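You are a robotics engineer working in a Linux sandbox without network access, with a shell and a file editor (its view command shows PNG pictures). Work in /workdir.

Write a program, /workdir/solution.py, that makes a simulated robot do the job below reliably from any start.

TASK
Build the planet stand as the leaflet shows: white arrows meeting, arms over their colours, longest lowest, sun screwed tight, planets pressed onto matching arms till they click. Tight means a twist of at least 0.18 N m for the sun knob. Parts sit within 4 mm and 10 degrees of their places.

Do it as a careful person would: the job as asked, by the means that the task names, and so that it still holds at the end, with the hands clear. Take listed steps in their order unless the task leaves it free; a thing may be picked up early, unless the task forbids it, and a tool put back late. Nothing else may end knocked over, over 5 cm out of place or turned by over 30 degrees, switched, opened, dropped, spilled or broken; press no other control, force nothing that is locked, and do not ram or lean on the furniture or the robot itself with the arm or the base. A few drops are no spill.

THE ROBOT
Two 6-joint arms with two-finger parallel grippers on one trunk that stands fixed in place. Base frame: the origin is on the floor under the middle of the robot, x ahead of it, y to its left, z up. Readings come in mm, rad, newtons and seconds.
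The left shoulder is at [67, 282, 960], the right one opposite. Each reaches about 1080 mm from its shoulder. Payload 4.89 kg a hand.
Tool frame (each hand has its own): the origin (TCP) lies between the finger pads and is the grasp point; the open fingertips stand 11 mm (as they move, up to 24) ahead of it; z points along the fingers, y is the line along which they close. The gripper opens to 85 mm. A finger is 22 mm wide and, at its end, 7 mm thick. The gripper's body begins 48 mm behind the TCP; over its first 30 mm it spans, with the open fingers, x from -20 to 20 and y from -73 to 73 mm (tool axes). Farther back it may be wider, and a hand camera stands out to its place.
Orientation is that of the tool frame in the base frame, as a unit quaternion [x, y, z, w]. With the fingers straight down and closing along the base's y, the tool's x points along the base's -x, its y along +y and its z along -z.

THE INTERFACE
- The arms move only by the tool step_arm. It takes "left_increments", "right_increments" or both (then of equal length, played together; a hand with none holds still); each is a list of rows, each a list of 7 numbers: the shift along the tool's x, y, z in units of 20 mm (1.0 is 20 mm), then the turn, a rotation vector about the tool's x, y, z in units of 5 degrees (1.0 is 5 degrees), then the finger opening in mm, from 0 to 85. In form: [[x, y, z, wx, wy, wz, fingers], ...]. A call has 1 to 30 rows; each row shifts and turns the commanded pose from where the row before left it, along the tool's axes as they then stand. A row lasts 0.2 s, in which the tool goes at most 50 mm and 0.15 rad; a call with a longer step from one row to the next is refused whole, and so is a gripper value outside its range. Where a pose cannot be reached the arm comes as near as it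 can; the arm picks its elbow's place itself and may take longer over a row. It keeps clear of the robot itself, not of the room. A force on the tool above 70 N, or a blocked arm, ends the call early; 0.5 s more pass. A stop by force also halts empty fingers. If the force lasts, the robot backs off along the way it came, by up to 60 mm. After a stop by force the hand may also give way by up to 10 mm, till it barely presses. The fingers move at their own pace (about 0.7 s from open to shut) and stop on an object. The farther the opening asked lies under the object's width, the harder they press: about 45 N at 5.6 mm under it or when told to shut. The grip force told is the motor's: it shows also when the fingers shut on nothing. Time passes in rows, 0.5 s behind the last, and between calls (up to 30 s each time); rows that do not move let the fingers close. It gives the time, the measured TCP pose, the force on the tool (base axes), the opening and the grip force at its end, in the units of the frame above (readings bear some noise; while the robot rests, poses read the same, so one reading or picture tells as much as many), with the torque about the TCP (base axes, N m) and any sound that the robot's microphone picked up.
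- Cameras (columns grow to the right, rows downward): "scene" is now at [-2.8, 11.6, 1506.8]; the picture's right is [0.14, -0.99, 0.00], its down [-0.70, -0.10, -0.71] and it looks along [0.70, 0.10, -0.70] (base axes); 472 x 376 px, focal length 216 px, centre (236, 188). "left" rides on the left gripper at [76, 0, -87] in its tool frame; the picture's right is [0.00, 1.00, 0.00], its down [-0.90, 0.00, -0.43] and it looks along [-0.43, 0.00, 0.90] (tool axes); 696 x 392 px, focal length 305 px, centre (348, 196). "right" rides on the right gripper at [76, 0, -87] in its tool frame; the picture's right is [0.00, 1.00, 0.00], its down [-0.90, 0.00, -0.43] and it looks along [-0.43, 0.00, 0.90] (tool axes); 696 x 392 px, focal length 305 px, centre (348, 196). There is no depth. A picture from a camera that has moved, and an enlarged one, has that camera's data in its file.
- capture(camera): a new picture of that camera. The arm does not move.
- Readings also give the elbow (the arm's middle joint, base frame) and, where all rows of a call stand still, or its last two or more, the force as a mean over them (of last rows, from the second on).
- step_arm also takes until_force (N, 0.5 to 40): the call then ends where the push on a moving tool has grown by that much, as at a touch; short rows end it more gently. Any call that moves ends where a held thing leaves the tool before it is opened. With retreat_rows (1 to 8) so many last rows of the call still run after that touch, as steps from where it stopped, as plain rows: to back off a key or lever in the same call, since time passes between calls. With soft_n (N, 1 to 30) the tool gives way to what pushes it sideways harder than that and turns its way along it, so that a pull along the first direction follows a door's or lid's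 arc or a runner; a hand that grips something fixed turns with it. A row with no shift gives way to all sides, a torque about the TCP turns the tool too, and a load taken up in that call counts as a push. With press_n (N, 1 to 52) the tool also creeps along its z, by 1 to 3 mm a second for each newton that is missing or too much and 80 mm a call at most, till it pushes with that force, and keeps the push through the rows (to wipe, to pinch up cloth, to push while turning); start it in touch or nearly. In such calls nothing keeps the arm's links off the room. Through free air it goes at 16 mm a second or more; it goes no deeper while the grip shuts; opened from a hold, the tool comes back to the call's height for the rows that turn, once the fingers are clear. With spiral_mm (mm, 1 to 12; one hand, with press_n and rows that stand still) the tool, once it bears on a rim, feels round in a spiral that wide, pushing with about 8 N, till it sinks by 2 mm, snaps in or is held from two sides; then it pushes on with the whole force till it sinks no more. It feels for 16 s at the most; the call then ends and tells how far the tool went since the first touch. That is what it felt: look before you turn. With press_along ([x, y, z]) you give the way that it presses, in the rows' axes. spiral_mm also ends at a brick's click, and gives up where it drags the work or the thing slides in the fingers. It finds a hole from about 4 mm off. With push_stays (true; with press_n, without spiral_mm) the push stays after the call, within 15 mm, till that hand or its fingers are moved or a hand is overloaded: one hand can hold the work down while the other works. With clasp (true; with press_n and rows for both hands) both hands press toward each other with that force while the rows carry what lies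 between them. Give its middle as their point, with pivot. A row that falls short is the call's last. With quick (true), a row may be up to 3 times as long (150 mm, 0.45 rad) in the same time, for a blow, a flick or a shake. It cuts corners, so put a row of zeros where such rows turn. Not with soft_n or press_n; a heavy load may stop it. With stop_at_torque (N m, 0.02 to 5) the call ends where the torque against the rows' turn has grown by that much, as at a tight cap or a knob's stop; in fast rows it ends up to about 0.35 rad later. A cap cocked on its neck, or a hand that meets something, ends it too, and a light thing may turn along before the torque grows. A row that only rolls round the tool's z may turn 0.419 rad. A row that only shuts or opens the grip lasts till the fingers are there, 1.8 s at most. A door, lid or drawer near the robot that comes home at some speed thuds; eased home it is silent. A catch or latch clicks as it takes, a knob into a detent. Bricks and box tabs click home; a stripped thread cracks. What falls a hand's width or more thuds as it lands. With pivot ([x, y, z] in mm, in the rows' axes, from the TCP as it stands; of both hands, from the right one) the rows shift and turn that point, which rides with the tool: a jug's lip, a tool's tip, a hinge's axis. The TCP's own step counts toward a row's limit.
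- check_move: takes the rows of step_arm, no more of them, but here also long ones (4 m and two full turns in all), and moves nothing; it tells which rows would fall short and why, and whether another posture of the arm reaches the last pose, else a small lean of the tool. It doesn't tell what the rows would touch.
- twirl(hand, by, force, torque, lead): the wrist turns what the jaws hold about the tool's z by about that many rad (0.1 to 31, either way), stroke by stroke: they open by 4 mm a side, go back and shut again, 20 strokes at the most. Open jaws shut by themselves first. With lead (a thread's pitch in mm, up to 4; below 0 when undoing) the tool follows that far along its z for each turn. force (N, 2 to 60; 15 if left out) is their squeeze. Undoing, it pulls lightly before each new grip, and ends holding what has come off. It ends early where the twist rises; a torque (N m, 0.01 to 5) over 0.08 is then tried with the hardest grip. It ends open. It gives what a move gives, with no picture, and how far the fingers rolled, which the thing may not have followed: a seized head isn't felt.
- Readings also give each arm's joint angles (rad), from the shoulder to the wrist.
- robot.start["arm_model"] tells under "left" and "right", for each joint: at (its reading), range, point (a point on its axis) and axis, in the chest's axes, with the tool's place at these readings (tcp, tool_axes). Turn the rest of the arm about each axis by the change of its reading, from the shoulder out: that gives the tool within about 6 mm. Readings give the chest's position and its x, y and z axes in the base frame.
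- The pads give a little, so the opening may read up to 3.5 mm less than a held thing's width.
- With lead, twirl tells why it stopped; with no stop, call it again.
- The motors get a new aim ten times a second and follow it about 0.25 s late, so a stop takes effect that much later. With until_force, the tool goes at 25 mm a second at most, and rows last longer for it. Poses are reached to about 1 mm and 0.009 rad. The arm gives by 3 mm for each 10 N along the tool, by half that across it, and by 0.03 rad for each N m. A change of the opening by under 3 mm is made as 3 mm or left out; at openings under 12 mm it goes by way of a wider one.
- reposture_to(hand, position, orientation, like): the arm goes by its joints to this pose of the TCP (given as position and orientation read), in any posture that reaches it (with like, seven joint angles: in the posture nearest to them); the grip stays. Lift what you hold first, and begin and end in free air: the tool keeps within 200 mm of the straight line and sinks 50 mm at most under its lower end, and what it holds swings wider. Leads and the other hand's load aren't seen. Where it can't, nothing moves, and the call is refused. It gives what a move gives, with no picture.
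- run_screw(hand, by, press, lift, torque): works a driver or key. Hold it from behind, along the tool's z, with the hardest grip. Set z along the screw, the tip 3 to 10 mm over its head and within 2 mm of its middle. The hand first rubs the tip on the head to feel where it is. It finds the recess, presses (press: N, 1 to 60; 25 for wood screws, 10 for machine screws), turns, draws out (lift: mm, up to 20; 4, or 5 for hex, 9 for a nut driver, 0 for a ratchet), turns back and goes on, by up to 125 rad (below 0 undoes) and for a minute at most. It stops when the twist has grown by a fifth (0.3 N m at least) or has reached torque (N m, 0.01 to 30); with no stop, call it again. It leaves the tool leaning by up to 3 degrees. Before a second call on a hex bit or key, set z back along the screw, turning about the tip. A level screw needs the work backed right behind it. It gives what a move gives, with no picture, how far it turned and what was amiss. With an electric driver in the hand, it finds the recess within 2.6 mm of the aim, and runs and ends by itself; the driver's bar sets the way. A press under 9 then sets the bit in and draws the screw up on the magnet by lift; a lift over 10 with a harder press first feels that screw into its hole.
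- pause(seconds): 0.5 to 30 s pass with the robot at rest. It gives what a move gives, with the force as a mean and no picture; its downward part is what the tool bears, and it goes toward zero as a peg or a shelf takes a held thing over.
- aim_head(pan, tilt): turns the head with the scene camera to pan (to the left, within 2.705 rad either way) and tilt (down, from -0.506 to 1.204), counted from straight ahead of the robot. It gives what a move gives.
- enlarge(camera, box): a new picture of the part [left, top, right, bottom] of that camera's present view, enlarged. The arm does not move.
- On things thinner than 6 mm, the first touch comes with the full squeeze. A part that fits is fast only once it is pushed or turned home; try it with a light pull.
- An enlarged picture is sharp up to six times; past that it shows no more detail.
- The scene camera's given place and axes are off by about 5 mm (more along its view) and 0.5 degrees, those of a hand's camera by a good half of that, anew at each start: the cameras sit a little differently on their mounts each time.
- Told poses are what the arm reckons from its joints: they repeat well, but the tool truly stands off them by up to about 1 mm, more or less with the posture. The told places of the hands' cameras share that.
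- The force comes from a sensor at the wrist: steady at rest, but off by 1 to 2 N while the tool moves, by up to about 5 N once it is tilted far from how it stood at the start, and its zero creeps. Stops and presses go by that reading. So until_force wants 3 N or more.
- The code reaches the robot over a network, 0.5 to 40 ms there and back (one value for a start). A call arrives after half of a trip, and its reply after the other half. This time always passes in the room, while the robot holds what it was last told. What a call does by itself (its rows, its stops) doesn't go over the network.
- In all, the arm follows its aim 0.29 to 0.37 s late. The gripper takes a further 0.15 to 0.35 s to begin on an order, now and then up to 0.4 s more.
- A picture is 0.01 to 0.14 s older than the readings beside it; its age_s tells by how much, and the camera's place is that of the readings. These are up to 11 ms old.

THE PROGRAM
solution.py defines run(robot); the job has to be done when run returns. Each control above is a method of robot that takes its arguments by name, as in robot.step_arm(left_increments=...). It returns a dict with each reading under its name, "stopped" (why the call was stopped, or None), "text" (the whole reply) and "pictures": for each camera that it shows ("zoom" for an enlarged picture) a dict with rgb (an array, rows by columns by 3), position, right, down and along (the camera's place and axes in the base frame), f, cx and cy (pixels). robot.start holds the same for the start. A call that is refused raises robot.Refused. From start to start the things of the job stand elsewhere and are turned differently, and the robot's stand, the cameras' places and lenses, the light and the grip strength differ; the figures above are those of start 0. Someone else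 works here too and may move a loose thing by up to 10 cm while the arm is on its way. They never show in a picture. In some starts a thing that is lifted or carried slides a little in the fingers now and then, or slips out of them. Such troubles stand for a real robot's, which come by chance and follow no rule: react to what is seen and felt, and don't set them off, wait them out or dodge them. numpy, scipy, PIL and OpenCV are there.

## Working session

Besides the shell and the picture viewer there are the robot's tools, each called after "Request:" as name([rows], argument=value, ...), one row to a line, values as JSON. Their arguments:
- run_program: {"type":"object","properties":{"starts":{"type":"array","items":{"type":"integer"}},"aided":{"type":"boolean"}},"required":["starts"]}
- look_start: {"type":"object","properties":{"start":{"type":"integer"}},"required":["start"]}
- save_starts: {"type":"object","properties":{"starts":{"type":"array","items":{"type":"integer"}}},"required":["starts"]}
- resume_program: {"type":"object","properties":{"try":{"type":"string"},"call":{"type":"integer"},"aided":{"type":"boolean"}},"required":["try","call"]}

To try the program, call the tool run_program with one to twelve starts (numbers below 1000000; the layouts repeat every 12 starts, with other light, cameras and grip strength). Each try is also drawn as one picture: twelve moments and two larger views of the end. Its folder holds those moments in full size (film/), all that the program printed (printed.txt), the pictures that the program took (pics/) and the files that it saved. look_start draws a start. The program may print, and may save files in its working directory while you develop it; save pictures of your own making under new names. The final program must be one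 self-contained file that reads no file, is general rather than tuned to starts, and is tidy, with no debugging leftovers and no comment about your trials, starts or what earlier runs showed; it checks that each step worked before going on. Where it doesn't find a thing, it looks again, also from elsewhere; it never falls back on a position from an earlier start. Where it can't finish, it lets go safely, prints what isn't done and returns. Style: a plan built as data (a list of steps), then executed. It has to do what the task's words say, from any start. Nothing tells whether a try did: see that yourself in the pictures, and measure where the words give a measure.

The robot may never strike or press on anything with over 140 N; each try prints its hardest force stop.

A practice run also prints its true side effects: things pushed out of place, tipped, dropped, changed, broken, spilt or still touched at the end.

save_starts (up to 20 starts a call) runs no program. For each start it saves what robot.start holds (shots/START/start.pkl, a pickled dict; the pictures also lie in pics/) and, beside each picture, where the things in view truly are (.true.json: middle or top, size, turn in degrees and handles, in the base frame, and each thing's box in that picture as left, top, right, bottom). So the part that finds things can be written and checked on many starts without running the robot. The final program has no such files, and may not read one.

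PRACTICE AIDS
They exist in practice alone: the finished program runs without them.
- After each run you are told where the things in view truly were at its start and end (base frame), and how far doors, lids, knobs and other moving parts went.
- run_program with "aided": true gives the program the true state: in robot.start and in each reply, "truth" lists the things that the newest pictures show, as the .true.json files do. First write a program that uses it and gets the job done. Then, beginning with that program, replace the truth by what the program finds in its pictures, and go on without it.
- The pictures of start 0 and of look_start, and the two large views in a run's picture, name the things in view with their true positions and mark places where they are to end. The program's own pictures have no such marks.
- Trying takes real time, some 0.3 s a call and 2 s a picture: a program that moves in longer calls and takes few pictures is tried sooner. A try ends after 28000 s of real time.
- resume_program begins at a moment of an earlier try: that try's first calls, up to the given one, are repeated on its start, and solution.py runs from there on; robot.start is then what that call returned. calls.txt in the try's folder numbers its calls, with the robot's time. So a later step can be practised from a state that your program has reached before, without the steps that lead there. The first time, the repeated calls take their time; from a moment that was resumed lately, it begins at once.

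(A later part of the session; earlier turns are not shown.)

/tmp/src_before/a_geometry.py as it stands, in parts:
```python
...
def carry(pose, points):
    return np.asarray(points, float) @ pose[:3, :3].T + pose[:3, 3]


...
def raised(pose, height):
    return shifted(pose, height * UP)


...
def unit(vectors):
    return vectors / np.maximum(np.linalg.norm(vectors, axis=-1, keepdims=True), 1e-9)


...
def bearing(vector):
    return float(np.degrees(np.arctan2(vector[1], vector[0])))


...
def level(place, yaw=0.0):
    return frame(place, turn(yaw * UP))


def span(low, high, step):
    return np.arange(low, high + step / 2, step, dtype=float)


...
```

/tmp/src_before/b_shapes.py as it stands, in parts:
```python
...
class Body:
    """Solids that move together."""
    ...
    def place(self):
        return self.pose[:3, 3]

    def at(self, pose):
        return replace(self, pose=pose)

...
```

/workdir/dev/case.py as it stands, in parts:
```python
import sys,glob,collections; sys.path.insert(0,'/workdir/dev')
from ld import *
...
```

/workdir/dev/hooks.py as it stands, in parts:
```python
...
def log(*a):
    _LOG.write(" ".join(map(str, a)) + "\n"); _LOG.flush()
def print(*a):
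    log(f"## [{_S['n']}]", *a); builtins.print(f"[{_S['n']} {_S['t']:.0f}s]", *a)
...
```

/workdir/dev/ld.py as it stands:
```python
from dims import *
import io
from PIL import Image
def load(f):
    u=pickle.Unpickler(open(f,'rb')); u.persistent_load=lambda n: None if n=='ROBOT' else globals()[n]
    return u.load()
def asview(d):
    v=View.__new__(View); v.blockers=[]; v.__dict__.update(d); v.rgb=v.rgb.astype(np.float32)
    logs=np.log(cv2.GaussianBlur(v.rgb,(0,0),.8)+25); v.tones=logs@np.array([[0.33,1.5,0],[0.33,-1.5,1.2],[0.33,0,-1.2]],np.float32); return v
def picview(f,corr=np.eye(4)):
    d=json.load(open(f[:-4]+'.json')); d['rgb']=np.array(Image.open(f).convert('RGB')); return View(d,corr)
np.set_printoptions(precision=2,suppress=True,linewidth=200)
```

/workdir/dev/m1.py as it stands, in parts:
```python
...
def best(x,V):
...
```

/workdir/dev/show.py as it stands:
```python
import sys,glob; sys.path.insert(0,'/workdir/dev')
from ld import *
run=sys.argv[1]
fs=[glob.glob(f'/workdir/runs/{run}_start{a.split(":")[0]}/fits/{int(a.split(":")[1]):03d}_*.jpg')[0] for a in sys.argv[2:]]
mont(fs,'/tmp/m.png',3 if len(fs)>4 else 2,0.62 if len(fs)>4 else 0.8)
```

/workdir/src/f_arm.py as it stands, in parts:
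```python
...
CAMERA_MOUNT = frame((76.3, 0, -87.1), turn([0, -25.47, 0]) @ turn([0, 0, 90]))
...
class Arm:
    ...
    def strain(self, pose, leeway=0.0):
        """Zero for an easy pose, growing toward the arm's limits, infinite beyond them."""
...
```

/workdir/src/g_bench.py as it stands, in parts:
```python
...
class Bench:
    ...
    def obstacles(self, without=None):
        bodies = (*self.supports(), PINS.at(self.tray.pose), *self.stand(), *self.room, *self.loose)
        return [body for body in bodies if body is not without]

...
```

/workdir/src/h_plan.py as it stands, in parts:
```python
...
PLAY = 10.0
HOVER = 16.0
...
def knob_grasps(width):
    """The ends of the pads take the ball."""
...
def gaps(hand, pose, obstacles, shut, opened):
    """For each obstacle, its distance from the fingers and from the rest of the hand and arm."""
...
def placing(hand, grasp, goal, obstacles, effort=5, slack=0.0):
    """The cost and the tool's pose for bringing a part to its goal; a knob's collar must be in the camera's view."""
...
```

```bash
cd /workdir && sed -n '/==== step 15/,/no grasp takes/p' runs/029_start44/log.txt | cut -c1-170 | head -90
```

```text
==== step 15 orange planet call 609 time 984.2
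610 988s l travel<go_and_look<locate n=17  815.7 440.2 858.7 F -0.4 0.2 0.0 T -0.04 -0.02 0.03 w 35.9 0.1  
611 990s l rest<grip<go_and_look<locate n=1  815.7 440.4 859.1 F -0.9 0.1 -0.2 T -0.03 -0.05 0.03 w 85.3 0.0  
   fit164 look_round tray q=0.92 at [871.57 134.75 748.13] d [ 0.91 -0.48  0.  ] rot [ 0.   -0.    0.05] tilt 0.0 yaw 90.0
   fit165 locate orange planet q=0.94 at [823.94 446.69 764.88] d [ 0.34  0.32 -0.24] rot [ 50.28 -73.89   5.43] tilt 89.3 yaw -51.2
   grasp orange planet inf None None 1.3s
   grasp orange planet 0.76 left (70, 0) 0.4s
614 994s l travel<close_in<take_hold n=4  820.4 443.3 818.4 F -1.3 0.2 -0.4 T 0.0 -0.14 -0.01 w 43.7 0.1  
   fit166 close_in orange planet q=0.89 at [824.03 446.8  764.57] d [ 0.08  0.11 -0.31] rot [ 0.52 -0.67  0.25] tilt 90.2 yaw -52.4
616 995s l settle<close_in n=2  820.5 444.6 790.2 F -1.3 0.3 -0.2 T -0.02 -0.13 -0.02 w 43.7 0.0  
617 996s l settle<close_in n=1  820.4 443.6 791.5 F -1.1 0.9 -0.3 T -0.1 -0.08 -0.04 w 43.7 0.0  
618 997s l close_in<take_hold n=4 {'until_force': 5} 820.6 444.3 777.1 F -1.2 0.2 -0.2 T 0.0 -0.12 -0.01 w 43.7 0.0  
619 1000s l rest<grip<take_hold<pick_up n=1  820.6 444.3 777.4 F -1.3 0.1 -0.1 T 0.03 -0.15 0.0 w 31.9 41.0  
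620 1001s l shift<pick_up n=4  820.4 444.2 817.1 F -0.8 0.0 -1.6 T 0.02 -0.09 0.0 w 31.9 40.9  
   fit167 check_hold orange planet q=0.94 at [823.86 447.32 803.8 ] d [ 0.26  0.34 -0.47] rot [-0.46  0.58 -1.1 ] tilt 89.4 yaw -52.2
622 1007s l travel<set_down<lay_aside n=6  736.9 344.8 808.7 F -0.2 0.7 -1.1 T -0.09 0.03 0.0 w 31.9 40.8  
623 1009s l set_down<lay_aside n=8 {'until_force': 4} 737.2 345.1 777.5 F -0.7 0.1 -0.2 T -0.03 -0.15 0.03 w 31.9 40.7 stopped in row 8 (left hand): FORCE 
624 1010s l rest<grip<let_go<set_down n=1  737.2 345.1 777.5 F -1.1 -0.3 -0.3 T 0.03 -0.1 0.07 w 44.7 0.0  
625 1012s l shift<let_go n=3  737.0 344.8 817.5 F -1.2 0.2 -1.1 T -0.02 -0.15 0.01 w 44.7 0.1  
626 1013s l travel<go_and_look<locate n=3  731.6 345.4 857.2 F -1.2 0.0 -0.2 T 0.01 -0.11 0.02 w 44.7 0.1  
627 1014s l rest<grip<go_and_look<locate n=1  731.7 345.4 857.2 F -1.0 -0.3 -0.3 T 0.05 -0.06 0.02 w 84.8 0.0  
   fit168 look_round tray q=0.66 at [871.08 134.53 748.13] d [-0.5  -0.22  0.  ] rot [-0.   -0.   -0.03] tilt 0.0 yaw 90.0
   fit169 locate orange planet q=0.83 at [741.35 345.82 763.54] d [ 1.12 -0.65 -1.59] rot [ -2.4  -89.81  -1.9 ] tilt 89.8 yaw 60.1
   grasp orange planet inf None None 1.7s
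   grasp orange planet 0.75 left (70, 0) 0.7s
630 1019s l travel<close_in<take_hold n=3  737.1 346.5 816.7 F -1.2 -0.2 0.1 T 0.03 -0.11 0.06 w 44.7 0.1  
   fit170 close_in orange planet q=0.88 at [741.82 345.58 763.62] d [ 0.47 -0.24  0.08] rot [-0.01 -0.21  0.14] tilt 90.0 yaw 95.0
632 1020s l settle<close_in n=2  737.3 345.4 790.4 F -1.1 -0.2 0.0 T 0.05 -0.06 0.06 w 44.7 0.1  
633 1022s l close_in<take_hold n=4 {'until_force': 5} 737.8 345.5 776.1 F -1.3 0.1 -0.2 T 0.0 -0.13 0.04 w 44.7 0.1  
634 1023s l rest<grip<take_hold<pick_up n=1  737.7 345.5 776.1 F -1.6 -0.3 0.1 T 0.01 -0.12 0.05 w 31.9 40.9  
635 1025s l shift<pick_up n=5  737.4 345.7 816.0 F -1.1 0.5 -1.2 T -0.05 -0.13 0.02 w 31.9 40.9  
   fit171 check_hold orange planet q=0.89 at [741.89 345.54 803.81] d [0.39 0.09 0.29] rot [-0.   -0.02  0.3 ] tilt 90.1 yaw 98.3
637 1034s l travel<set_down<lay_aside n=25  744.2 343.7 807.0 F -0.5 0.7 -0.4 T -0.09 0.0 0.04 w 31.9 40.5  
638 1036s l set_down<lay_aside n=8 {'until_force': 4} 745.1 342.6 776.3 F -0.3 0.0 1.8 T -0.02 -0.04 0.01 w 31.9 40.8 stopped in row 8 (left hand): FORCE 
639 1038s l rest<grip<let_go<set_down n=1  745.1 342.6 776.3 F -0.3 0.6 1.0 T -0.07 -0.03 0.02 w 44.7 0.0  
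640 1039s l shift<let_go n=2  744.7 342.8 816.1 F -0.7 0.2 -0.7 T -0.01 -0.01 0.01 w 44.7 0.0  
641 1040s l travel<go_and_look<locate n=4  750.1 338.6 857.6 F -0.7 0.2 -0.3 T -0.02 -0.04 0.02 w 44.3 0.1  
642 1042s l rest<grip<go_and_look<locate n=1  750.0 338.3 858.0 F -0.3 0.3 0.0 T -0.03 0.02 0.03 w 85.3 0.1  
   fit172 look_round tray q=0.84 at [870.45 134.93 748.13] d [-0.62  0.4   0.  ] rot [0.   0.   0.04] tilt 0.0 yaw 90.1
   fit173 locate orange planet q=0.84 at [742.5  343.98 764.79] d [-0.39 -0.15 -0.33] rot [38.84 80.13  5.2 ] tilt 89.0 yaw 65.7
   grasp orange planet inf None None 1.4s
   grasp orange planet 0.75 left (70, 180) 0.6s
645 1051s l travel<close_in<take_hold n=25  746.8 342.7 817.2 F -0.5 0.1 0.2 T 0.0 0.0 0.02 w 44.3 0.1  
   fit174 close_in orange planet q=0.78 at [742.95 343.71 765.14] d [ 0.45 -0.26  0.34] rot [ 0.18  0.41 -0.23] tilt 89.5 yaw 66.2
647 1052s l settle<close_in n=2  747.5 342.3 792.5 F -1.0 0.7 0.9 T -0.1 -0.11 0.02 w 44.3 0.0  
648 1053s l close_in<take_hold n=4 {'until_force': 5} 747.4 342.2 778.3 F -0.2 0.8 0.1 T -0.09 0.02 0.04 w 44.3 0.0  
649 1055s l rest<grip<take_hold<pick_up n=1  747.3 342.5 777.4 F -0.2 0.4 0.4 T -0.06 0.01 0.02 w 31.9 40.9  
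650 1056s l shift<pick_up n=5  747.1 342.3 818.3 F -0.6 0.4 -0.7 T -0.06 -0.02 0.01 w 31.9 40.8  
   fit175 check_hold orange planet q=0.68 at [742.69 344.26 804.53] d [-0.2   0.42 -1.5 ] rot [0.25 0.6  0.49] tilt 90.1 yaw 67.9
   fit176 check_hold orange planet q=0.70 at [742.79 344.31 804.22] d [-0.1   0.46 -1.81] rot [0.26 0.63 0.71] tilt 90.1 yaw 68.2
   fit177 check_hold orange planet q=0.72 at [742.82 344.28 803.97] d [-0.07  0.43 -2.06] rot [0.31 0.74 0.65] tilt 90.3 yaw 68.3
652 1062s l travel<set_down<lay_aside n=3  745.0 345.0 808.2 F -0.1 0.4 0.1 T -0.05 0.03 0.03 w 31.9 40.7  
653 1064s l set_down<lay_aside n=8 {'until_force': 4} 745.6 344.1 777.4 F -0.1 0.3 2.2 T -0.07 -0.04 0.04 w 31.9 40.7 stopped in row 8 (left hand): FORCE 
654 1066s l rest<grip<let_go<set_down n=1  745.6 344.1 777.4 F -0.4 0.3 1.4 T -0.04 -0.04 0.03 w 44.7 0.2  
655 1067s l shift<let_go n=3  745.1 344.1 816.9 F 0.2 0.8 -0.1 T -0.1 0.09 0.04 w 44.7 0.1  
656 1068s l travel<go_and_look<locate n=3  730.8 343.7 858.3 F -0.2 0.6 0.0 T -0.07 0.04 0.01 w 44.7 0.1  
657 1070s l rest<grip<go_and_look<locate n=1  730.5 343.7 857.7 F -0.1 0.0 0.2 T 0.01 0.04 0.04 w 84.8 0.0  
   fit178 look_round tray q=0.59 at [870.73 134.84 748.13] d [ 0.28 -0.09 -0.  ] rot [ 0.   -0.   -0.08] tilt 0.0 yaw 90.0
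   fit179 locate orange planet q=0.79 at [741.45 344.38 763.97] d [-0.55 -0.98 -1.15] rot [ 2.24 87.44 -2.12] tilt 87.5 yaw 0.3
   grasp orange planet inf None None 2.4s
   grasp orange planet 0.66 left (70, 180) 1.1s
660 1076s l travel<close_in<take_hold n=3  746.0 344.7 817.9 F -0.4 0.4 0.8 T -0.06 0.0 0.01 w 44.7 0.0  
   fit180 close_in orange planet q=0.80 at [741.16 344.47 764.83] d [-0.29  0.09  0.86] rot [0.08 1.63 0.08] tilt 89.1 yaw 5.9
662 1077s l settle<close_in n=2  744.8 344.5 790.6 F -0.6 0.2 0.3 T -0.02 -0.03 0.02 w 44.7 0.0  
663 1078s l settle<close_in n=1  745.9 343.6 791.6 F -0.2 0.4 0.2 T -0.05 0.03 0.03 w 44.7 0.1  
664 1079s l close_in<take_hold n=4 {'until_force': 5} 745.3 344.7 777.8 F -0.1 0.2 0.6 T -0.02 0.01 0.02 w 44.7 0.1  
665 1081s l rest<grip<take_hold<pick_up n=1  745.4 344.7 778.0 F -0.2 0.3 1.2 T -0.05 -0.02 0.03 w 31.9 41.1  
666 1083s l shift<pick_up n=5  744.6 344.7 817.9 F -0.4 0.4 -0.7 T -0.04 0.01 0.01 w 31.9 40.8  
   fit181 check_hold orange planet q=0.74 at [740.  345.  803.6] d [-0.38  0.1  -1.13] rot [0.06 1.39 0.52] tilt 90.5 yaw 162.3
   fit182 check_hold orange planet q=0.73 at [740.02 345.   803.53] d [-0.36  0.09 -1.21] rot [0.06 1.4  0.51] tilt 90.5 yaw 162.1
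   fit183 check_hold orange planet q=0.73 at [740.03 345.   803.51] d [-0.35  0.09 -1.23] rot [0.06 1.42 0.52] tilt 90.5 yaw 162.7
668 1088s l travel<set_down<lay_aside n=3  745.6 345.9 809.2 F 0.2 0.2 0.1 T -0.03 0.05 0.02 w 31.9 41.2  
669 1091s l set_down<lay_aside n=8 {'until_force': 4} 745.4 346.6 778.1 F -0.1 0.4 1.2 T -0.05 -0.04 0.03 w 31.9 40.5 stopped in row 8 (left hand): FORCE 
670 1092s l rest<grip<let_go<set_down n=1  745.4 346.6 778.1 F 0.2 0.0 1.0 T 0.02 0.04 0.01 w 44.7 0.0  
671 1093s l shift<let_go n=3  745.7 346.6 818.0 F 0.2 0.1 -0.1 T -0.01 0.1 -0.02 w 44.7 0.0  
672 1095s l travel<go_and_look<locate n=3  730.6 342.9 857.1 F -0.4 0.2 0.1 T -0.02 -0.01 0.01 w 44.7 0.0  
673 1096s l rest<grip<go_and_look<locate n=1  730.6 342.8 857.2 F -0.2 -0.2 -0.4 T 0.04 0.03 0.01 w 84.8 0.1  
   fit184 look_round tray q=0.55 at [871.   135.15 748.13] d [ 0.27  0.31 -0.  ] rot [ 0.   -0.    0.01] tilt 0.0 yaw 90.0
   fit185 locate orange planet q=0.85 at [741.63 345.74 763.89] d [ 0.68 -0.61 -1.24] rot [-36.02  83.04  -8.7 ] tilt 90.4 yaw -72.8
   grasp orange planet inf None None 1.8s
   grasp orange planet 0.79 left (70, 180) 0.4s
676 1101s l travel<close_in<take_hold n=3  746.7 346.9 816.8 F -0.4 0.3 0.6 T -0.03 -0.04 0.03 w 44.7 0.0  
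   fit186 close_in orange planet q=0.83 at [741.27 345.64 763.77] d [-0.36 -0.11 -0.11] rot [ 0.17 -0.52  0.21] tilt 89.8 yaw -71.6
678 1102s l settle<close_in n=2  745.3 346.8 790.2 F 0.3 0.7 0.8 T -0.08 0.07 0.05 w 44.7 0.1  
679 1104s l close_in<take_hold n=4 {'until_force': 5} 746.6 347.2 776.5 F -0.6 0.3 0.9 T -0.01 -0.06 0.02 w 44.7 0.1  
680 1105s l rest<grip<take_hold<pick_up n=1  746.7 347.1 776.4 F -0.2 0.3 1.0 T 0.0 0.0 0.01 w 31.9 40.9  
681 1107s l shift<pick_up n=5  746.3 347.0 816.1 F 0.1 0.0 -0.5 T 0.01 0.05 -0.02 w 31.9 40.5  
   fit187 check_hold orange planet q=0.75 at [740.37 345.65 803.36] d [-0.5   0.13 -0.12] rot [-0.16  0.48  0.28] tilt 90.4 yaw -72.3
   fit188 check_hold orange planet q=0.76 at [740.36 345.66 803.35] d [-0.51  0.14 -0.12] rot [-0.16  0.49  0.3 ] tilt 90.4 yaw -72.3
   fit189 check_hold orange planet q=0.75 at [740.36 345.66 803.36] d [-0.51  0.14 -0.11] rot [-0.16  0.49  0.31] tilt 90.4 yaw -72.3
```

```bash
cd /workdir && cat > /tmp/t5.py <<'EOF'
import sys,collections; sys.path.insert(0,'/workdir/dev')
from ld import *
for s in (44,46,36):
  w,n,parts=load(f'/workdir/runs/029_start{s}/state15.pkl'); b=w.bench
  goal=parts[15].at(b.base.pose@parts[15].pose); obs=b.obstacles()
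  print(s,goal.place,[(x.name,x.place,bearing(x.pose[:3,0])) for x in b.room])
  c=collections.Counter(); best=[]
  for h in w.hands:
    for st,g in {g.style:g for g in knob_grasps(goal.width)}.items():
        if unit(carry(g.pose, CAMERA_MOUNT[:3, 3]))[2] > 0.6: continue
        for spin in span(0,345,15):
            pose=goal.pose@level((0,0,0),spin)@g.pose
            if max(h.arm.strain(raised(pose,z)) for z in (0,goal.way+HOVER,40))==np.inf: c['reach']+=1; continue
            o=obs+[Body('rest',goal.solids[1:],goal.pose)]
            G=gaps(h,pose,o,goal.width,goal.width+PLAY)-[0,3]; i=np.unravel_index(G.argmin(),G.shape); c[o[i[0]].name,int(i[1])]+=1; best.append((round(float(G.min()),1),o[i[0]].name,int(i[1]),h.side,tuple(map(int,st)),int(spin),round(float(h.arm.strain(pose)),2)))
  print(c); 
  for x in sorted(best)[::-1][:10]: print('  ',x)
EOF
python3 /tmp/t5.py; grep "grasp orange planet" runs/029_start*/log.txt runs/027_start*/log.txt | grep -v start44
```

```text
44 [1001.12   81.97  850.33] [('leaflet', array([1090.81,  111.95,  739.13]), 0.0), ('wall', array([0., 0., 0.]), 0.0), ('wall', array([0., 0., 0.]), 0.0)]
Counter({'reach': 4772, ('sun', 1): 87, ('grey planet', 1): 56, ('grey arm', 1): 38, ('green planet', 1): 18, ('red planet', 1): 6, ('green arm', 1): 5, ('orange planet', 1): 5, ('spacer', 1): 3, ('base', 1): 2})
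   (-0.1, 'grey planet', 1, 'left', (30, 180), 105, 0.31)
   (-2.1, 'sun', 1, 'left', (30, 195), 90, 0.2)
   (-4.0, 'sun', 1, 'left', (30, 165), 105, 0.31)
   (-4.2, 'sun', 1, 'left', (40, 195), 45, 0.3)
   (-4.7, 'grey arm', 1, 'right', (70, 210), 150, 0.58)
   (-5.9, 'sun', 1, 'left', (30, 210), 75, 0.21)
   (-5.9, 'grey planet', 1, 'left', (30, 165), 60, 0.35)
   (-6.0, 'grey planet', 1, 'right', (50, 150), 135, 0.49)
   (-6.0, 'grey planet', 1, 'left', (50, 150), 135, 0.6)
   (-7.8, 'grey planet', 1, 'left', (40, 150), 120, 0.22)
46 [1000.83  -69.53  850.03] [('leaflet', array([1070.84,  -46.15,  738.83]), 0.0), ('wall', array([0., 0., 0.]), 0.0)]
Counter({'reach': 4767, ('grey planet', 1): 75, ('sun', 1): 73, ('grey arm', 1): 49, ('rest', 0): 9, ('red planet', 1): 6, ('tray', 1): 6, ('spacer', 1): 3, ('green planet', 1): 2, ('green arm', 1): 2})
   (9.5, 'grey planet', 1, 'right', (60, 180), 180, 1.01)
   (7.3, 'rest', 0, 'right', (30, 165), 150, 0.41)
   (5.8, 'rest', 0, 'right', (60, 195), 180, 1.01)
   (5.4, 'rest', 0, 'right', (60, 165), 180, 1.01)
   (5.3, 'grey planet', 1, 'right', (30, 150), 150, 0.41)
   (5.2, 'sun', 1, 'right', (30, 180), 135, 0.26)
   (4.3, 'rest', 0, 'right', (40, 150), 150, 0.07)
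   (4.2, 'rest', 0, 'right', (40, 150), 165, 0.34)
   (2.2, 'sun', 1, 'right', (30, 165), 135, 0.26)
   (2.2, 'rest', 0, 'right', (60, 210), 180, 1.01)
36 [950.89  32.87 849.96] [('leaflet', array([1040.02,  176.78,  738.76]), -12.000000000000032), ('wall', array([0., 0., 0.]), 0.0)]
Counter({'reach': 4572, ('sun', 1): 147, ('grey planet', 1): 116, ('grey arm', 1): 61, ('green planet', 1): 32, ('leaflet', 1): 19, ('red planet', 1): 17, ('green arm', 1): 9, ('tray', 1): 6, ('base', 1): 5, ('spacer', 1): 4, ('rest', 0): 4})
   (7.3, 'rest', 0, 'right', (30, 165), 150, 0.25)
   (5.3, 'grey planet', 1, 'right', (30, 150), 150, 0.25)
   (5.2, 'sun', 1, 'right', (30, 180), 135, 0.18)
   (4.3, 'rest', 0, 'right', (40, 150), 150, 0.02)
   (3.6, 'leaflet', 1, 'right', (40, 150), 165, 0.14)
   (2.5, 'green planet', 1, 'left', (30, 180), 45, 0.14)
   (2.2, 'sun', 1, 'right', (30, 165), 135, 0.18)
   (1.9, 'rest', 0, 'right', (70, 210), 165, 0.31)
   (1.9, 'rest', 0, 'right', (70, 150), 165, 0.31)
   (1.3, 'green planet', 1, 'left', (40, 210), 30, 0.26)
runs/029_start36/log.txt:   grasp orange planet inf None None 3.0s
runs/029_start36/log.txt:   grasp orange planet 4.09 left (90, -30) 1.0s
runs/029_start36/log.txt:   grasp orange planet 4.92 right (40, 150) 4.1s
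runs/029_start37/log.txt:   grasp orange planet inf None None 2.4s
runs/029_start37/log.txt:   grasp orange planet 0.78 left (70, 180) 0.5s
runs/029_start37/log.txt:   grasp orange planet 2.73 right (50, 180) 4.7s
runs/029_start38/log.txt:   grasp orange planet inf None None 2.2s
runs/029_start38/log.txt:   grasp orange planet 2.18 left (100, 180) 1.0s
runs/029_start38/log.txt:   grasp orange planet 2.95 right (50, 180) 4.2s
runs/029_start40/log.txt:   grasp orange planet inf None None 1.8s
runs/029_start40/log.txt:   grasp orange planet 0.93 left (70, 0) 0.5s
runs/029_start40/log.txt:   grasp orange planet 3.16 right (50, 180) 3.5s
runs/029_start41/log.txt:   grasp orange planet inf None None 1.1s
runs/029_start41/log.txt:   grasp orange planet 3.03 left (90, 180) 0.9s
runs/029_start41/log.txt:   grasp orange planet 3.02 right (50, 180) 4.8s
runs/029_start42/log.txt:   grasp orange planet inf None None 1.9s
runs/029_start42/log.txt:   grasp orange planet 1.06 left (80, 180) 0.6s
runs/029_start42/log.txt:   grasp orange planet 2.75 right (60, 180) 4.9s
runs/029_start43/log.txt:   grasp orange planet 6.29 right (60, 180) 4.3s
runs/029_start45/log.txt:   grasp orange planet inf None None 1.6s
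runs/029_start45/log.txt:   grasp orange planet 2.69 left (70, 195) 1.1s
runs/029_start45/log.txt:   grasp orange planet 2.76 right (50, 180) 2.2s
runs/029_start46/log.txt:   grasp orange planet inf None None 0.7s
runs/029_start46/log.txt:   grasp orange planet 5.57 left (100, -30) 0.8s
runs/029_start46/log.txt:   grasp orange planet 4.82 right (60, 180) 3.3s
runs/029_start47/log.txt:   grasp orange planet 5.03 left (30, 180) 3.4s
runs/027_start0/log.txt:   grasp orange planet inf None None 3.0s
runs/027_start0/log.txt:   grasp orange planet 3.56 left (90, -30) 0.9s
runs/027_start0/log.txt:   grasp orange planet 4.08 right (60, 180) 3.4s
runs/027_start1/log.txt:   grasp orange planet inf None None 1.4s
runs/027_start1/log.txt:   grasp orange planet 0.78 left (70, 180) 0.3s
runs/027_start1/log.txt:   grasp orange planet 2.75 right (50, 180) 4.3s
runs/027_start10/log.txt:   grasp orange planet inf None None 0.6s
runs/027_start10/log.txt:   grasp orange planet 5.55 left (100, -30) 0.6s
runs/027_start10/log.txt:   grasp orange planet 5.15 right (40, 150) 2.2s
runs/027_start2/log.txt:   grasp orange planet inf None None 1.1s
runs/027_start2/log.txt:   grasp orange planet 1.9 left (90, 180) 0.8s
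runs/027_start2/log.txt:   grasp orange planet 2.46 right (50, 180) 3.2s
runs/027_start3/log.txt:   grasp orange planet 8.2 left (40, 210) 2.1s
runs/027_start6/log.txt:   grasp orange planet inf None None 1.3s
runs/027_start6/log.txt:   grasp orange planet 1.12 left (80, 180) 0.4s
runs/027_start6/log.txt:   grasp orange planet 2.46 right (50, 180) 3.6s
runs/027_start7/log.txt:   grasp orange planet 6.05 right (60, 180) 2.9s
runs/027_start9/log.txt:   grasp orange planet inf None None 1.3s
runs/027_start9/log.txt:   grasp orange planet 0.88 left (70, 180) 0.3s
runs/027_start9/log.txt:   grasp orange planet 2.78 right (50, 180) 3.8s
```

```bash
cd /workdir && cat > /tmp/t6.py <<'EOF'
import sys,collections; sys.path.insert(0,'/workdir/dev')
from ld import *
order=sys.argv[1].split(',')
for s in map(int,sys.argv[2:]):
  w,n,parts=load(f'/workdir/runs/029_start{s}/state11.pkl'); b=w.bench; b.loose=[]
  P={p.name.split()[0]:p.at(b.base.pose@p.pose) for p in parts[11:]}
  b.built.append(P['sun']); out=[]
  for c in order:
    goal=P[c]; obs=b.obstacles()
    r=sorted((g.cost+placing(h,g.pose,goal,obs)[0],h.side[0],tuple(map(int,st))) for h in w.hands for st,g in {g.style:g for g in knob_grasps(goal.width)}.items() if st[0]<=100)
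    out.append(f"{c} {r[0][0]:.1f}{r[0][1]}{r[0][2]} n={sum(x[0]<9 for x in r)}"); b.built.append(goal)
  print(s,b.base.place.round(),*out,sep=' | ',flush=True)
EOF
(python3 /tmp/t6.py orange,green,grey,red,blue 44 46 47 38 > /tmp/o1.txt &  python3 /tmp/t6.py grey,green,red,orange,blue 44 46 47 38 > /tmp/o2.txt; wait); cat /tmp/o1.txt /tmp/o2.txt
```

```text
44 | [911. 134. 772.] | orange 3.1l(30, 180) n=7 | green 1.5l(30, 195) n=25 | grey 0.6r(50, 180) n=49 | red 0.4r(50, 180) n=58 | blue 0.1l(50, 180) n=30
46 | [911. -17. 772.] | orange 1.6r(40, 165) n=23 | green 2.2l(50, 180) n=20 | grey 0.7r(40, 180) n=49 | red 0.4r(50, 180) n=58 | blue 0.1l(50, 180) n=55
47 | [860. 135. 772.] | orange 1.8l(20, 180) n=41 | green 0.9l(20, 180) n=26 | grey 0.6r(50, 180) n=54 | red 0.4l(50, 180) n=58 | blue 0.1l(50, 180) n=48
38 | [860. -17. 772.] | orange 1.2r(40, 180) n=28 | green 1.3r(30, 180) n=40 | grey 0.7r(40, 180) n=54 | red 0.4r(50, 180) n=58 | blue 0.1l(50, 180) n=60
44 | [911. 134. 772.] | grey 0.6r(50, 180) n=49 | green 1.5l(30, 195) n=25 | red 0.4r(50, 180) n=58 | orange infl(10, -30) n=0 | blue 0.1l(50, 180) n=30
46 | [911. -17. 772.] | grey 0.7r(40, 180) n=49 | green 2.2l(50, 180) n=20 | red 0.4r(50, 180) n=58 | orange 2.5r(40, 150) n=14 | blue 0.1l(50, 180) n=55
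47 | [860. 135. 772.] | grey 0.6r(50, 180) n=54 | green 0.9l(20, 180) n=26 | red 0.4l(50, 180) n=58 | orange 2.7r(40, 150) n=21 | blue 0.1l(50, 180) n=48
38 | [860. -17. 772.] | grey 0.7r(40, 180) n=54 | green 1.4l(50, 180) n=40 | red 0.4r(50, 180) n=58 | orange 1.6r(40, 180) n=28 | blue 0.1l(50, 180) n=60
```

```bash
cd /workdir && grep -B16 -A6 "has not clicked" runs/029_start41/log.txt | cut -c1-190; for s in 43 44 45 46; do echo "-- $s"; grep -B3 "has moved\|is not where" runs/029_start$s/log.txt | cut -c1-170; done
```

```text
   fit165 check_hold red planet q=0.76 at [783.59  -8.92 890.82] d [-0.41 -0.1  -0.34] rot [ 0.21  1.09 -0.  ] tilt 0.8 yaw 149.3
   fit166 check_hold red planet q=0.76 at [783.54  -8.91 890.81] d [-0.46 -0.08 -0.35] rot [ 0.22  1.08 -0.  ] tilt 0.8 yaw 149.3
   fit167 check_hold red planet q=0.76 at [783.53  -8.9  890.8 ] d [-0.47 -0.08 -0.36] rot [ 0.28  1.17 -0.  ] tilt 0.9 yaw 149.3
645 1017s l settle<line_up n=1  772.0 -1.9 884.1 F 0.4 1.4 0.5 T -0.09 -0.02 0.03 w 25.6 28.9  
646 1018s l settle<line_up n=1  773.0 -3.1 884.7 F 0.3 1.6 -0.1 T -0.16 -0.08 0.01 w 25.6 29.0  
647 1018s l settle<line_up n=1  773.0 -3.1 884.7 F 0.4 1.6 0.3 T -0.13 -0.04 0.01 w 25.6 28.6  
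648 1020s l rest<feel<lower_knob<press_on n=3  773.0 -3.2 884.8 F 0.3 1.7 0.3 T -0.15 -0.05 0.0 w 25.6 28.7  
649 1021s l shift<lower_knob n=7 {'until_force': 4} 772.4 -2.9 879.9 F 0.4 1.3 -0.1 T -0.15 -0.08 0.05 w 25.6 28.8 stopped in row 5 (left hand): FORCE 
650 1039s l rest<press<lower_knob<press_on n=3 {'press_n': 6.3, 'spiral_mm': 4} 768.7 -2.2 872.9 F 12.5 8.3 5.7 T -0.04 -0.26 0.17 w 25.3 29.1  {'the left tool went since the first touch': [
651 1041s l rest<press<press_on n=6 {'press_n': 14.3} 768.1 -2.3 872.6 F 11.5 9.4 13.4 T -0.08 -0.31 0.22 w 25.3 28.7  
652 1043s l rest<press<press_on n=6 {'press_n': 19.3} 767.7 -2.5 872.2 F 10.0 7.0 17.8 T -0.15 -0.28 0.21 w 25.3 28.4  
653 1045s l rest<press<press_on n=6 {'press_n': 24.3} 767.2 -2.7 871.1 F 7.2 9.8 22.9 T -0.11 -0.32 0.27 w 25.3 29.1  
654 1047s l rest<press<press_on n=6 {'press_n': 30.3} 767.0 -2.8 866.5 F 10.3 7.2 25.9 T -0.12 -0.31 0.21 w 25.3 28.5  
655 1048s l rest<feel<ease<press_on n=3  766.8 -3.0 865.0 F 7.7 8.7 23.7 T -0.11 -0.27 0.3 w 25.3 29.1  
656 1049s l shift<ease n=1  767.0 -3.1 865.7 F 6.2 3.0 8.1 T -0.17 -0.16 0.05 w 25.3 29.0  
657 1050s l shift<is_fast n=4  767.0 -3.2 867.8 F 5.1 5.5 -1.1 T -0.05 -0.04 0.05 w 25.3 28.6  
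## [657] red planet: the red planet has not clicked
658 1052s l rest<get_clear<recover n=3  767.1 -3.3 867.9 F 5.2 4.9 -0.8 T -0.02 -0.03 0.11 w 25.3 29.0  
659 1054s l shift<slide_to n=7 {'until_force': 6} 765.4 -4.5 899.8 F 0.6 1.6 -0.2 T -0.15 -0.08 -0.01 w 25.3 28.7  
   slid red planet [-5.68 -3.   27.25]
660 1058s l shift<get_clear n=4 {'until_force': 12} 765.2 -4.3 978.4 F 0.7 0.9 -0.2 T -0.13 -0.09 0.07 w 25.3 28.7  
   fit168 check_hold red planet q=0.26 at [778.06 -11.43 971.02] d [ 0.6   0.53 -1.84] rot [ 1.    1.24 -0.  ] tilt 1.6 yaw 148.1
   fit169 check_hold red planet q=0.44 at [778.22 -13.4  970.17] d [ 0.76 -1.44 -2.68] rot [ 0.66 -7.12 -0.02] tilt 7.7 yaw 147.9
-- 43
   grasp grey planet 4.8 left (60, 30) 0.7s
532 850s l travel<close_in<take_hold n=26  866.6 533.1 814.9 F 0.7 0.7 -1.0 T -0.02 0.1 0.01 w 33.6 0.1  
   fit157 close_in grey planet q=0.16 at [868.41 535.73 753.71] d [-0.92 -0.19 -0.45] rot [-0.25  0.13 -0.14] tilt 73.8 yaw -25.9
## [533] grey planet: the grey planet has moved
--
   grasp green planet 3.84 left (50, 180) 2.8s
572 923s l travel<close_in<take_hold n=21  743.1 438.4 813.2 F 0.2 -1.5 -1.5 T 0.37 0.0 0.1 w 38.4 0.1  
   fit172 close_in green planet q=0.00 at [745.14 448.68 761.56] d [0.08 0.29 0.  ] rot [-0.01  0.    0.04] tilt 89.0 yaw -9.2
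## [573] green planet: the green planet has moved
--
635 1016s l travel<line_up n=15  736.4 76.2 910.6 F 0.7 0.5 -4.1 T -0.08 -0.38 -0.23 w 25.6 44.2  
637 1017s l travel<line_up n=2  765.4 93.7 896.3 F 1.4 0.2 -4.5 T -0.07 -0.41 -0.21 w 25.6 43.6  
   fit195 line_up red arm q=0.43 at [858.8  133.05 831.54] d [-0.51  0.16  0.44] rot [-0.35  0.61 -1.36] tilt 0.7 yaw -151.6
## [638] red planet: the red arm is not where it should be
-- 44
   grasp spacer 4.21 right (36, 180) 0.2s
314 470s r travel<close_in<take_hold n=7  735.9 -198.3 815.5 F -0.8 -2.2 0.9 T 0.26 -0.06 0.19 w 35.3 0.1  
   fit111 close_in spacer q=0.00 at [ 743.33 -198.72  753.15] d [-0.23 -0.35 -0.  ] rot [0. 0. 0.] tilt 0.0 yaw -0.0
## [315] spacer: the spacer has moved
-- 45
   grasp blue arm 4.92 right (36, 0) 1.1s
57 82s r travel<close_in<take_hold n=11  765.7 -205.3 814.7 F 1.1 1.7 -0.8 T -0.34 0.08 -0.09 w 38.5 0.0  
   fit30 close_in blue arm q=0.10 at [ 762.95 -213.22  753.17] d [-2.61 -0.09 -0.  ] rot [-0.   -0.   -0.02] tilt 0.0 yaw -86.9
## [59] blue arm: the blue arm has moved
--
375 512s r settle<travel n=1  837.8 -23.4 980.1 F 0.0 -0.7 -0.2 T 0.14 0.01 0.0 w 28.1 32.7  
377 513s r travel<line_up n=2  837.1 -21.8 939.2 F -0.3 -0.8 0.3 T 0.1 -0.03 -0.01 w 28.1 32.4  
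   fit163 line_up post q=0.18 at [861.33 -14.   772.27] d [0.6  0.83 0.11] rot [-0.  0.  0.] tilt 0.0 yaw 90.3
## [378] grey arm: the post is not where it should be
-- 46
608 970s l travel<line_up n=17  788.2 -63.8 912.3 F -2.1 1.2 3.2 T 0.28 0.34 0.06 w 25.7 25.3  
610 972s l travel<line_up n=2  822.1 -53.6 896.4 F -2.1 1.0 2.8 T 0.25 0.27 0.09 w 25.7 24.6  
   fit132 line_up red arm q=0.41 at [910.41 -17.05 831.06] d [-0.59 -0.1   1.23] rot [-0.31  0.53 -0.87] tilt 0.6 yaw -150.9
## [611] red planet: the red arm is not where it should be
```

```bash
cd /workdir && grep -B24 "has not clicked" runs/029_start41/log.txt | head -9 | cut -c1-190; grep -A1 "^650 " runs/029_start41/log.txt | cut -c150-400; for s in 36 37 38 40 41 42 43 44 45 46 47; do echo "$s: $(grep 'line_up .* q=' runs/029_start$s/log.txt | sed 's/.*line_up \(.\).*q=\([0-9.]*\).*/\1\2/' | tr '\n' ' ')"; done; python3 dev/show.py 029 43:195 46:132 45:163 41:164 41:165 41:163
```

```text
637 1005s l rest<grip<take_hold<pick_up n=1  666.6 295.8 775.5 F 0.0 0.0 0.4 T 0.01 -0.02 0.07 w 25.6 28.4  
638 1006s l shift<pick_up n=5  666.1 295.8 816.0 F 0.2 0.1 -0.7 T -0.03 0.0 0.04 w 25.6 29.0  
   fit161 check_hold red planet q=0.70 at [667.54 296.54 800.03] d [-0.14 -0.08  0.08] rot [-0.03  0.41  0.07] tilt 75.0 yaw -0.4
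   fit162 check_hold red planet q=0.72 at [667.82 296.54 800.46] d [ 0.14 -0.08  0.5 ] rot [ 0.01 -0.07  0.03] tilt 75.5 yaw -0.6
   fit163 check_hold red planet q=0.68 at [667.73 296.38 800.15] d [ 0.05 -0.24  0.2 ] rot [ 0.09 -0.29  0.21] tilt 75.7 yaw -0.7
640 1014s l travel<line_up n=27  739.7 -14.9 910.1 F 0.4 1.2 -0.3 T -0.15 -0.09 0.04 w 25.6 28.6  
642 1015s l travel<line_up n=2  771.1 -1.1 896.6 F 0.7 1.0 0.2 T -0.12 -0.02 0.06 w 25.6 28.9  
   fit164 line_up red arm q=0.50 at [860.95  34.59 831.31] d [0.93 0.57 0.5 ] rot [-0.01  0.02  1.06] tilt 0.0 yaw -149.6
   fit165 check_hold red planet q=0.76 at [783.59  -8.92 890.82] d [-0.41 -0.1  -0.34] rot [ 0.21  1.09 -0.  ] tilt 0.8 yaw 149.3
 left tool went since the first touch': [-3.6, 0.7, -1.7]}

36: p0.88 p0.90 p0.70 p0.62 p0.73 p0.74 p0.81 p0.86 p0.80 p0.75 p0.75 p0.63 g0.68 g0.69 r0.55 o0.59 b0.67 
37: p0.71 p0.71 p0.85 p0.92 p0.73 p0.76 p0.80 p0.87 p0.67 p0.85 p0.77 p0.62 g0.86 g0.78 r0.72 b0.55 
38: p0.65 p0.83 p0.79 p0.89 p0.81 p0.87 p0.88 p0.87 p0.82 p0.75 p0.84 p0.59 g0.86 g0.67 r0.58 o0.74 b0.62 
40: p0.68 p0.80 p0.79 p0.74 p0.67 p0.78 p0.59 p0.80 p0.73 p0.87 p0.82 p0.72 g0.73 g0.62 r0.67 o0.59 b0.71 
41: p0.71 p0.62 p0.69 p0.90 p0.69 p0.80 p0.62 p0.72 p0.52 p0.62 p0.65 p0.46 g0.58 g0.70 r0.50 r0.58 o0.60 b0.75 
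42: p0.71 p0.85 p0.81 p0.83 p0.75 p0.87 p0.68 p0.59 p0.72 p0.77 p0.67 p0.68 g0.65 g0.72 r0.69 o0.68 b0.59 
43: p0.66 p0.72 p0.63 p0.73 p0.79 p0.70 p0.52 p0.48 p0.51 p0.69 p0.74 p0.55 g0.57 g0.50 r0.43 r0.62 o0.76 b0.67 
44: p0.71 p0.77 p0.84 p0.62 p0.73 p0.78 p0.85 p0.83 p0.85 p0.63 p0.60 p0.58 g0.65 g0.84 r0.59 b0.59 
45: p0.74 p0.76 p0.65 p0.81 p0.76 p0.84 p0.69 p0.89 p0.67 p0.18 p0.76 p0.86 p0.60 g0.61 g0.65 r0.63 o0.73 b0.50 
46: p0.85 p0.78 p0.86 p0.72 p0.71 p0.84 p0.72 p0.63 p0.62 p0.72 p0.91 p0.56 g0.65 g0.79 r0.41 r0.62 o0.79 b0.80 
47: p0.83 p0.64 p0.75 p0.89 p0.77 p0.67 p0.84 p0.59 p0.86 p0.80 p0.71 p0.57 g0.76 g0.69 r0.75 o0.64 b0.84 
```

View /tmp/m.png

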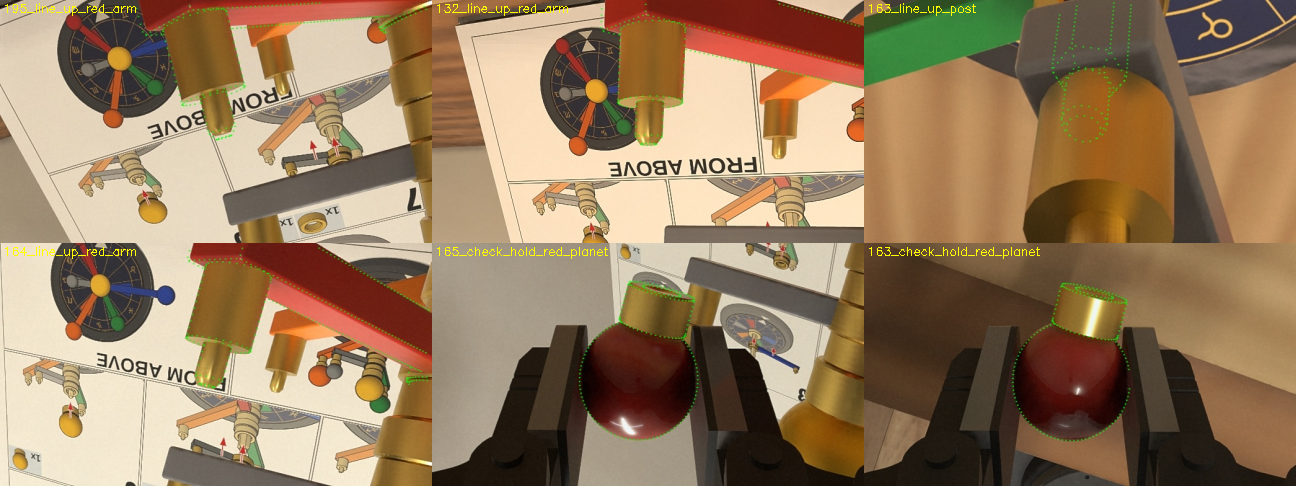

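```bash
cd /workdir && cat > dev/errs.py <<'EOF'
import sys,re,glob,numpy as np
np.set_printoptions(precision=1,suppress=True)
for f in sorted(glob.glob(f'/workdir/runs/{sys.argv[1]}_start*/log.txt')):
    out=[];p0=None;name='';sp=''
    for l in open(f):
        if l.startswith('==== step'): name=l.split()[3][:3]
        m=re.search(r' (-?[\d.]+) (-?[\d.]+) (-?[\d.]+) F (\S+) (\S+) (\S+)',l)
        if not m: continue
        v=np.array(m.groups(),float)
        if 'feel<lower_knob' in l: p0=v; sp=''
        if 'spiral_mm' in l: sp='S'
        if 'feel<ease<press_on' in l and p0 is not None:
            d=v[:3]-p0[:3]+0.15*(v[3:]-p0[3:]); out.append(f"{name}{sp} {np.hypot(*d[:2]):.1f}/{v[2]-p0[2]+11.5:.1f}/{v[5]:.0f}N")
    print(f.split('/')[-2],*out,sep=' | ')
EOF
python3 dev/errs.py 029; grep -c spiral runs/029*/log.txt | tr '\n' ' '
```

```text
029_start36 | gre 1.3/-1.1/18N | gre 1.3/-1.2/16N | red 1.4/-0.4/11N | ora 0.8/-0.2/18N | blu 0.9/-1.4/17N
029_start37 | gre 0.8/0.1/22N | gre 0.7/-0.4/21N | red 0.3/0.1/22N | blu 2.0/-0.8/22N
029_start38 | gre 0.4/0.3/20N | gre 1.1/0.1/16N | red 1.9/-0.6/12N | ora 1.0/-0.5/22N | blu 1.0/-0.5/19N
029_start39
029_start40 | greS 1.4/0.3/15N | gre 1.3/-0.8/20N | red 1.1/-0.6/19N | oraS 2.2/1.9/17N | blu 1.0/-2.0/17N
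029_start41 | greS 3.0/-12.4/21N | gre 0.7/-1.4/18N | redS 5.2/-8.3/24N | red 0.3/0.3/14N | ora 0.7/-1.6/16N | blu 0.5/-1.1/17N
029_start42 | gre 0.2/-0.4/18N | gre 0.7/-0.5/21N | red 0.7/-0.7/18N | oraS 1.6/0.3/17N | bluS 2.5/-2.2/17N
029_start43 | greS 2.5/0.2/10N | greS 1.1/1.0/17N | redS 2.1/0.5/10N | oraS 1.1/-0.9/20N | blu 0.3/-1.0/13N
029_start44 | gre 0.6/0.0/12N | gre 1.3/-1.0/20N | red 0.3/-1.2/10N | blu 1.3/-1.3/14N
029_start45 | gre 1.8/0.5/20N | gre 0.1/-0.3/18N | red 0.6/-1.3/18N | ora 0.7/-1.5/19N | blu 0.5/-2.4/19N
029_start46 | greS 3.9/0.0/15N | gre 1.0/-0.1/20N | red 0.3/-0.2/22N | ora 0.2/0.4/20N | blu 1.1/-1.2/21N
029_start47 | gre 1.1/-2.3/19N | gre 0.8/-1.2/18N | red 0.8/-1.2/18N | ora 1.1/-1.9/18N | bluS 1.6/-1.6/17N
runs/029_start36/log.txt:1 runs/029_start37/log.txt:1 runs/029_start38/log.txt:1 runs/029_start39/log.txt:1 runs/029_start40/log.txt:3 runs/029_start41/log.txt:3 runs/029_start42/log.txt:3 runs/029_start43/log.txt:4 runs/029_start44/log.txt:1 runs/029_start45/log.txt:1 runs/029_start46/log.txt:2 runs/029_start47/log.txt:1 
```

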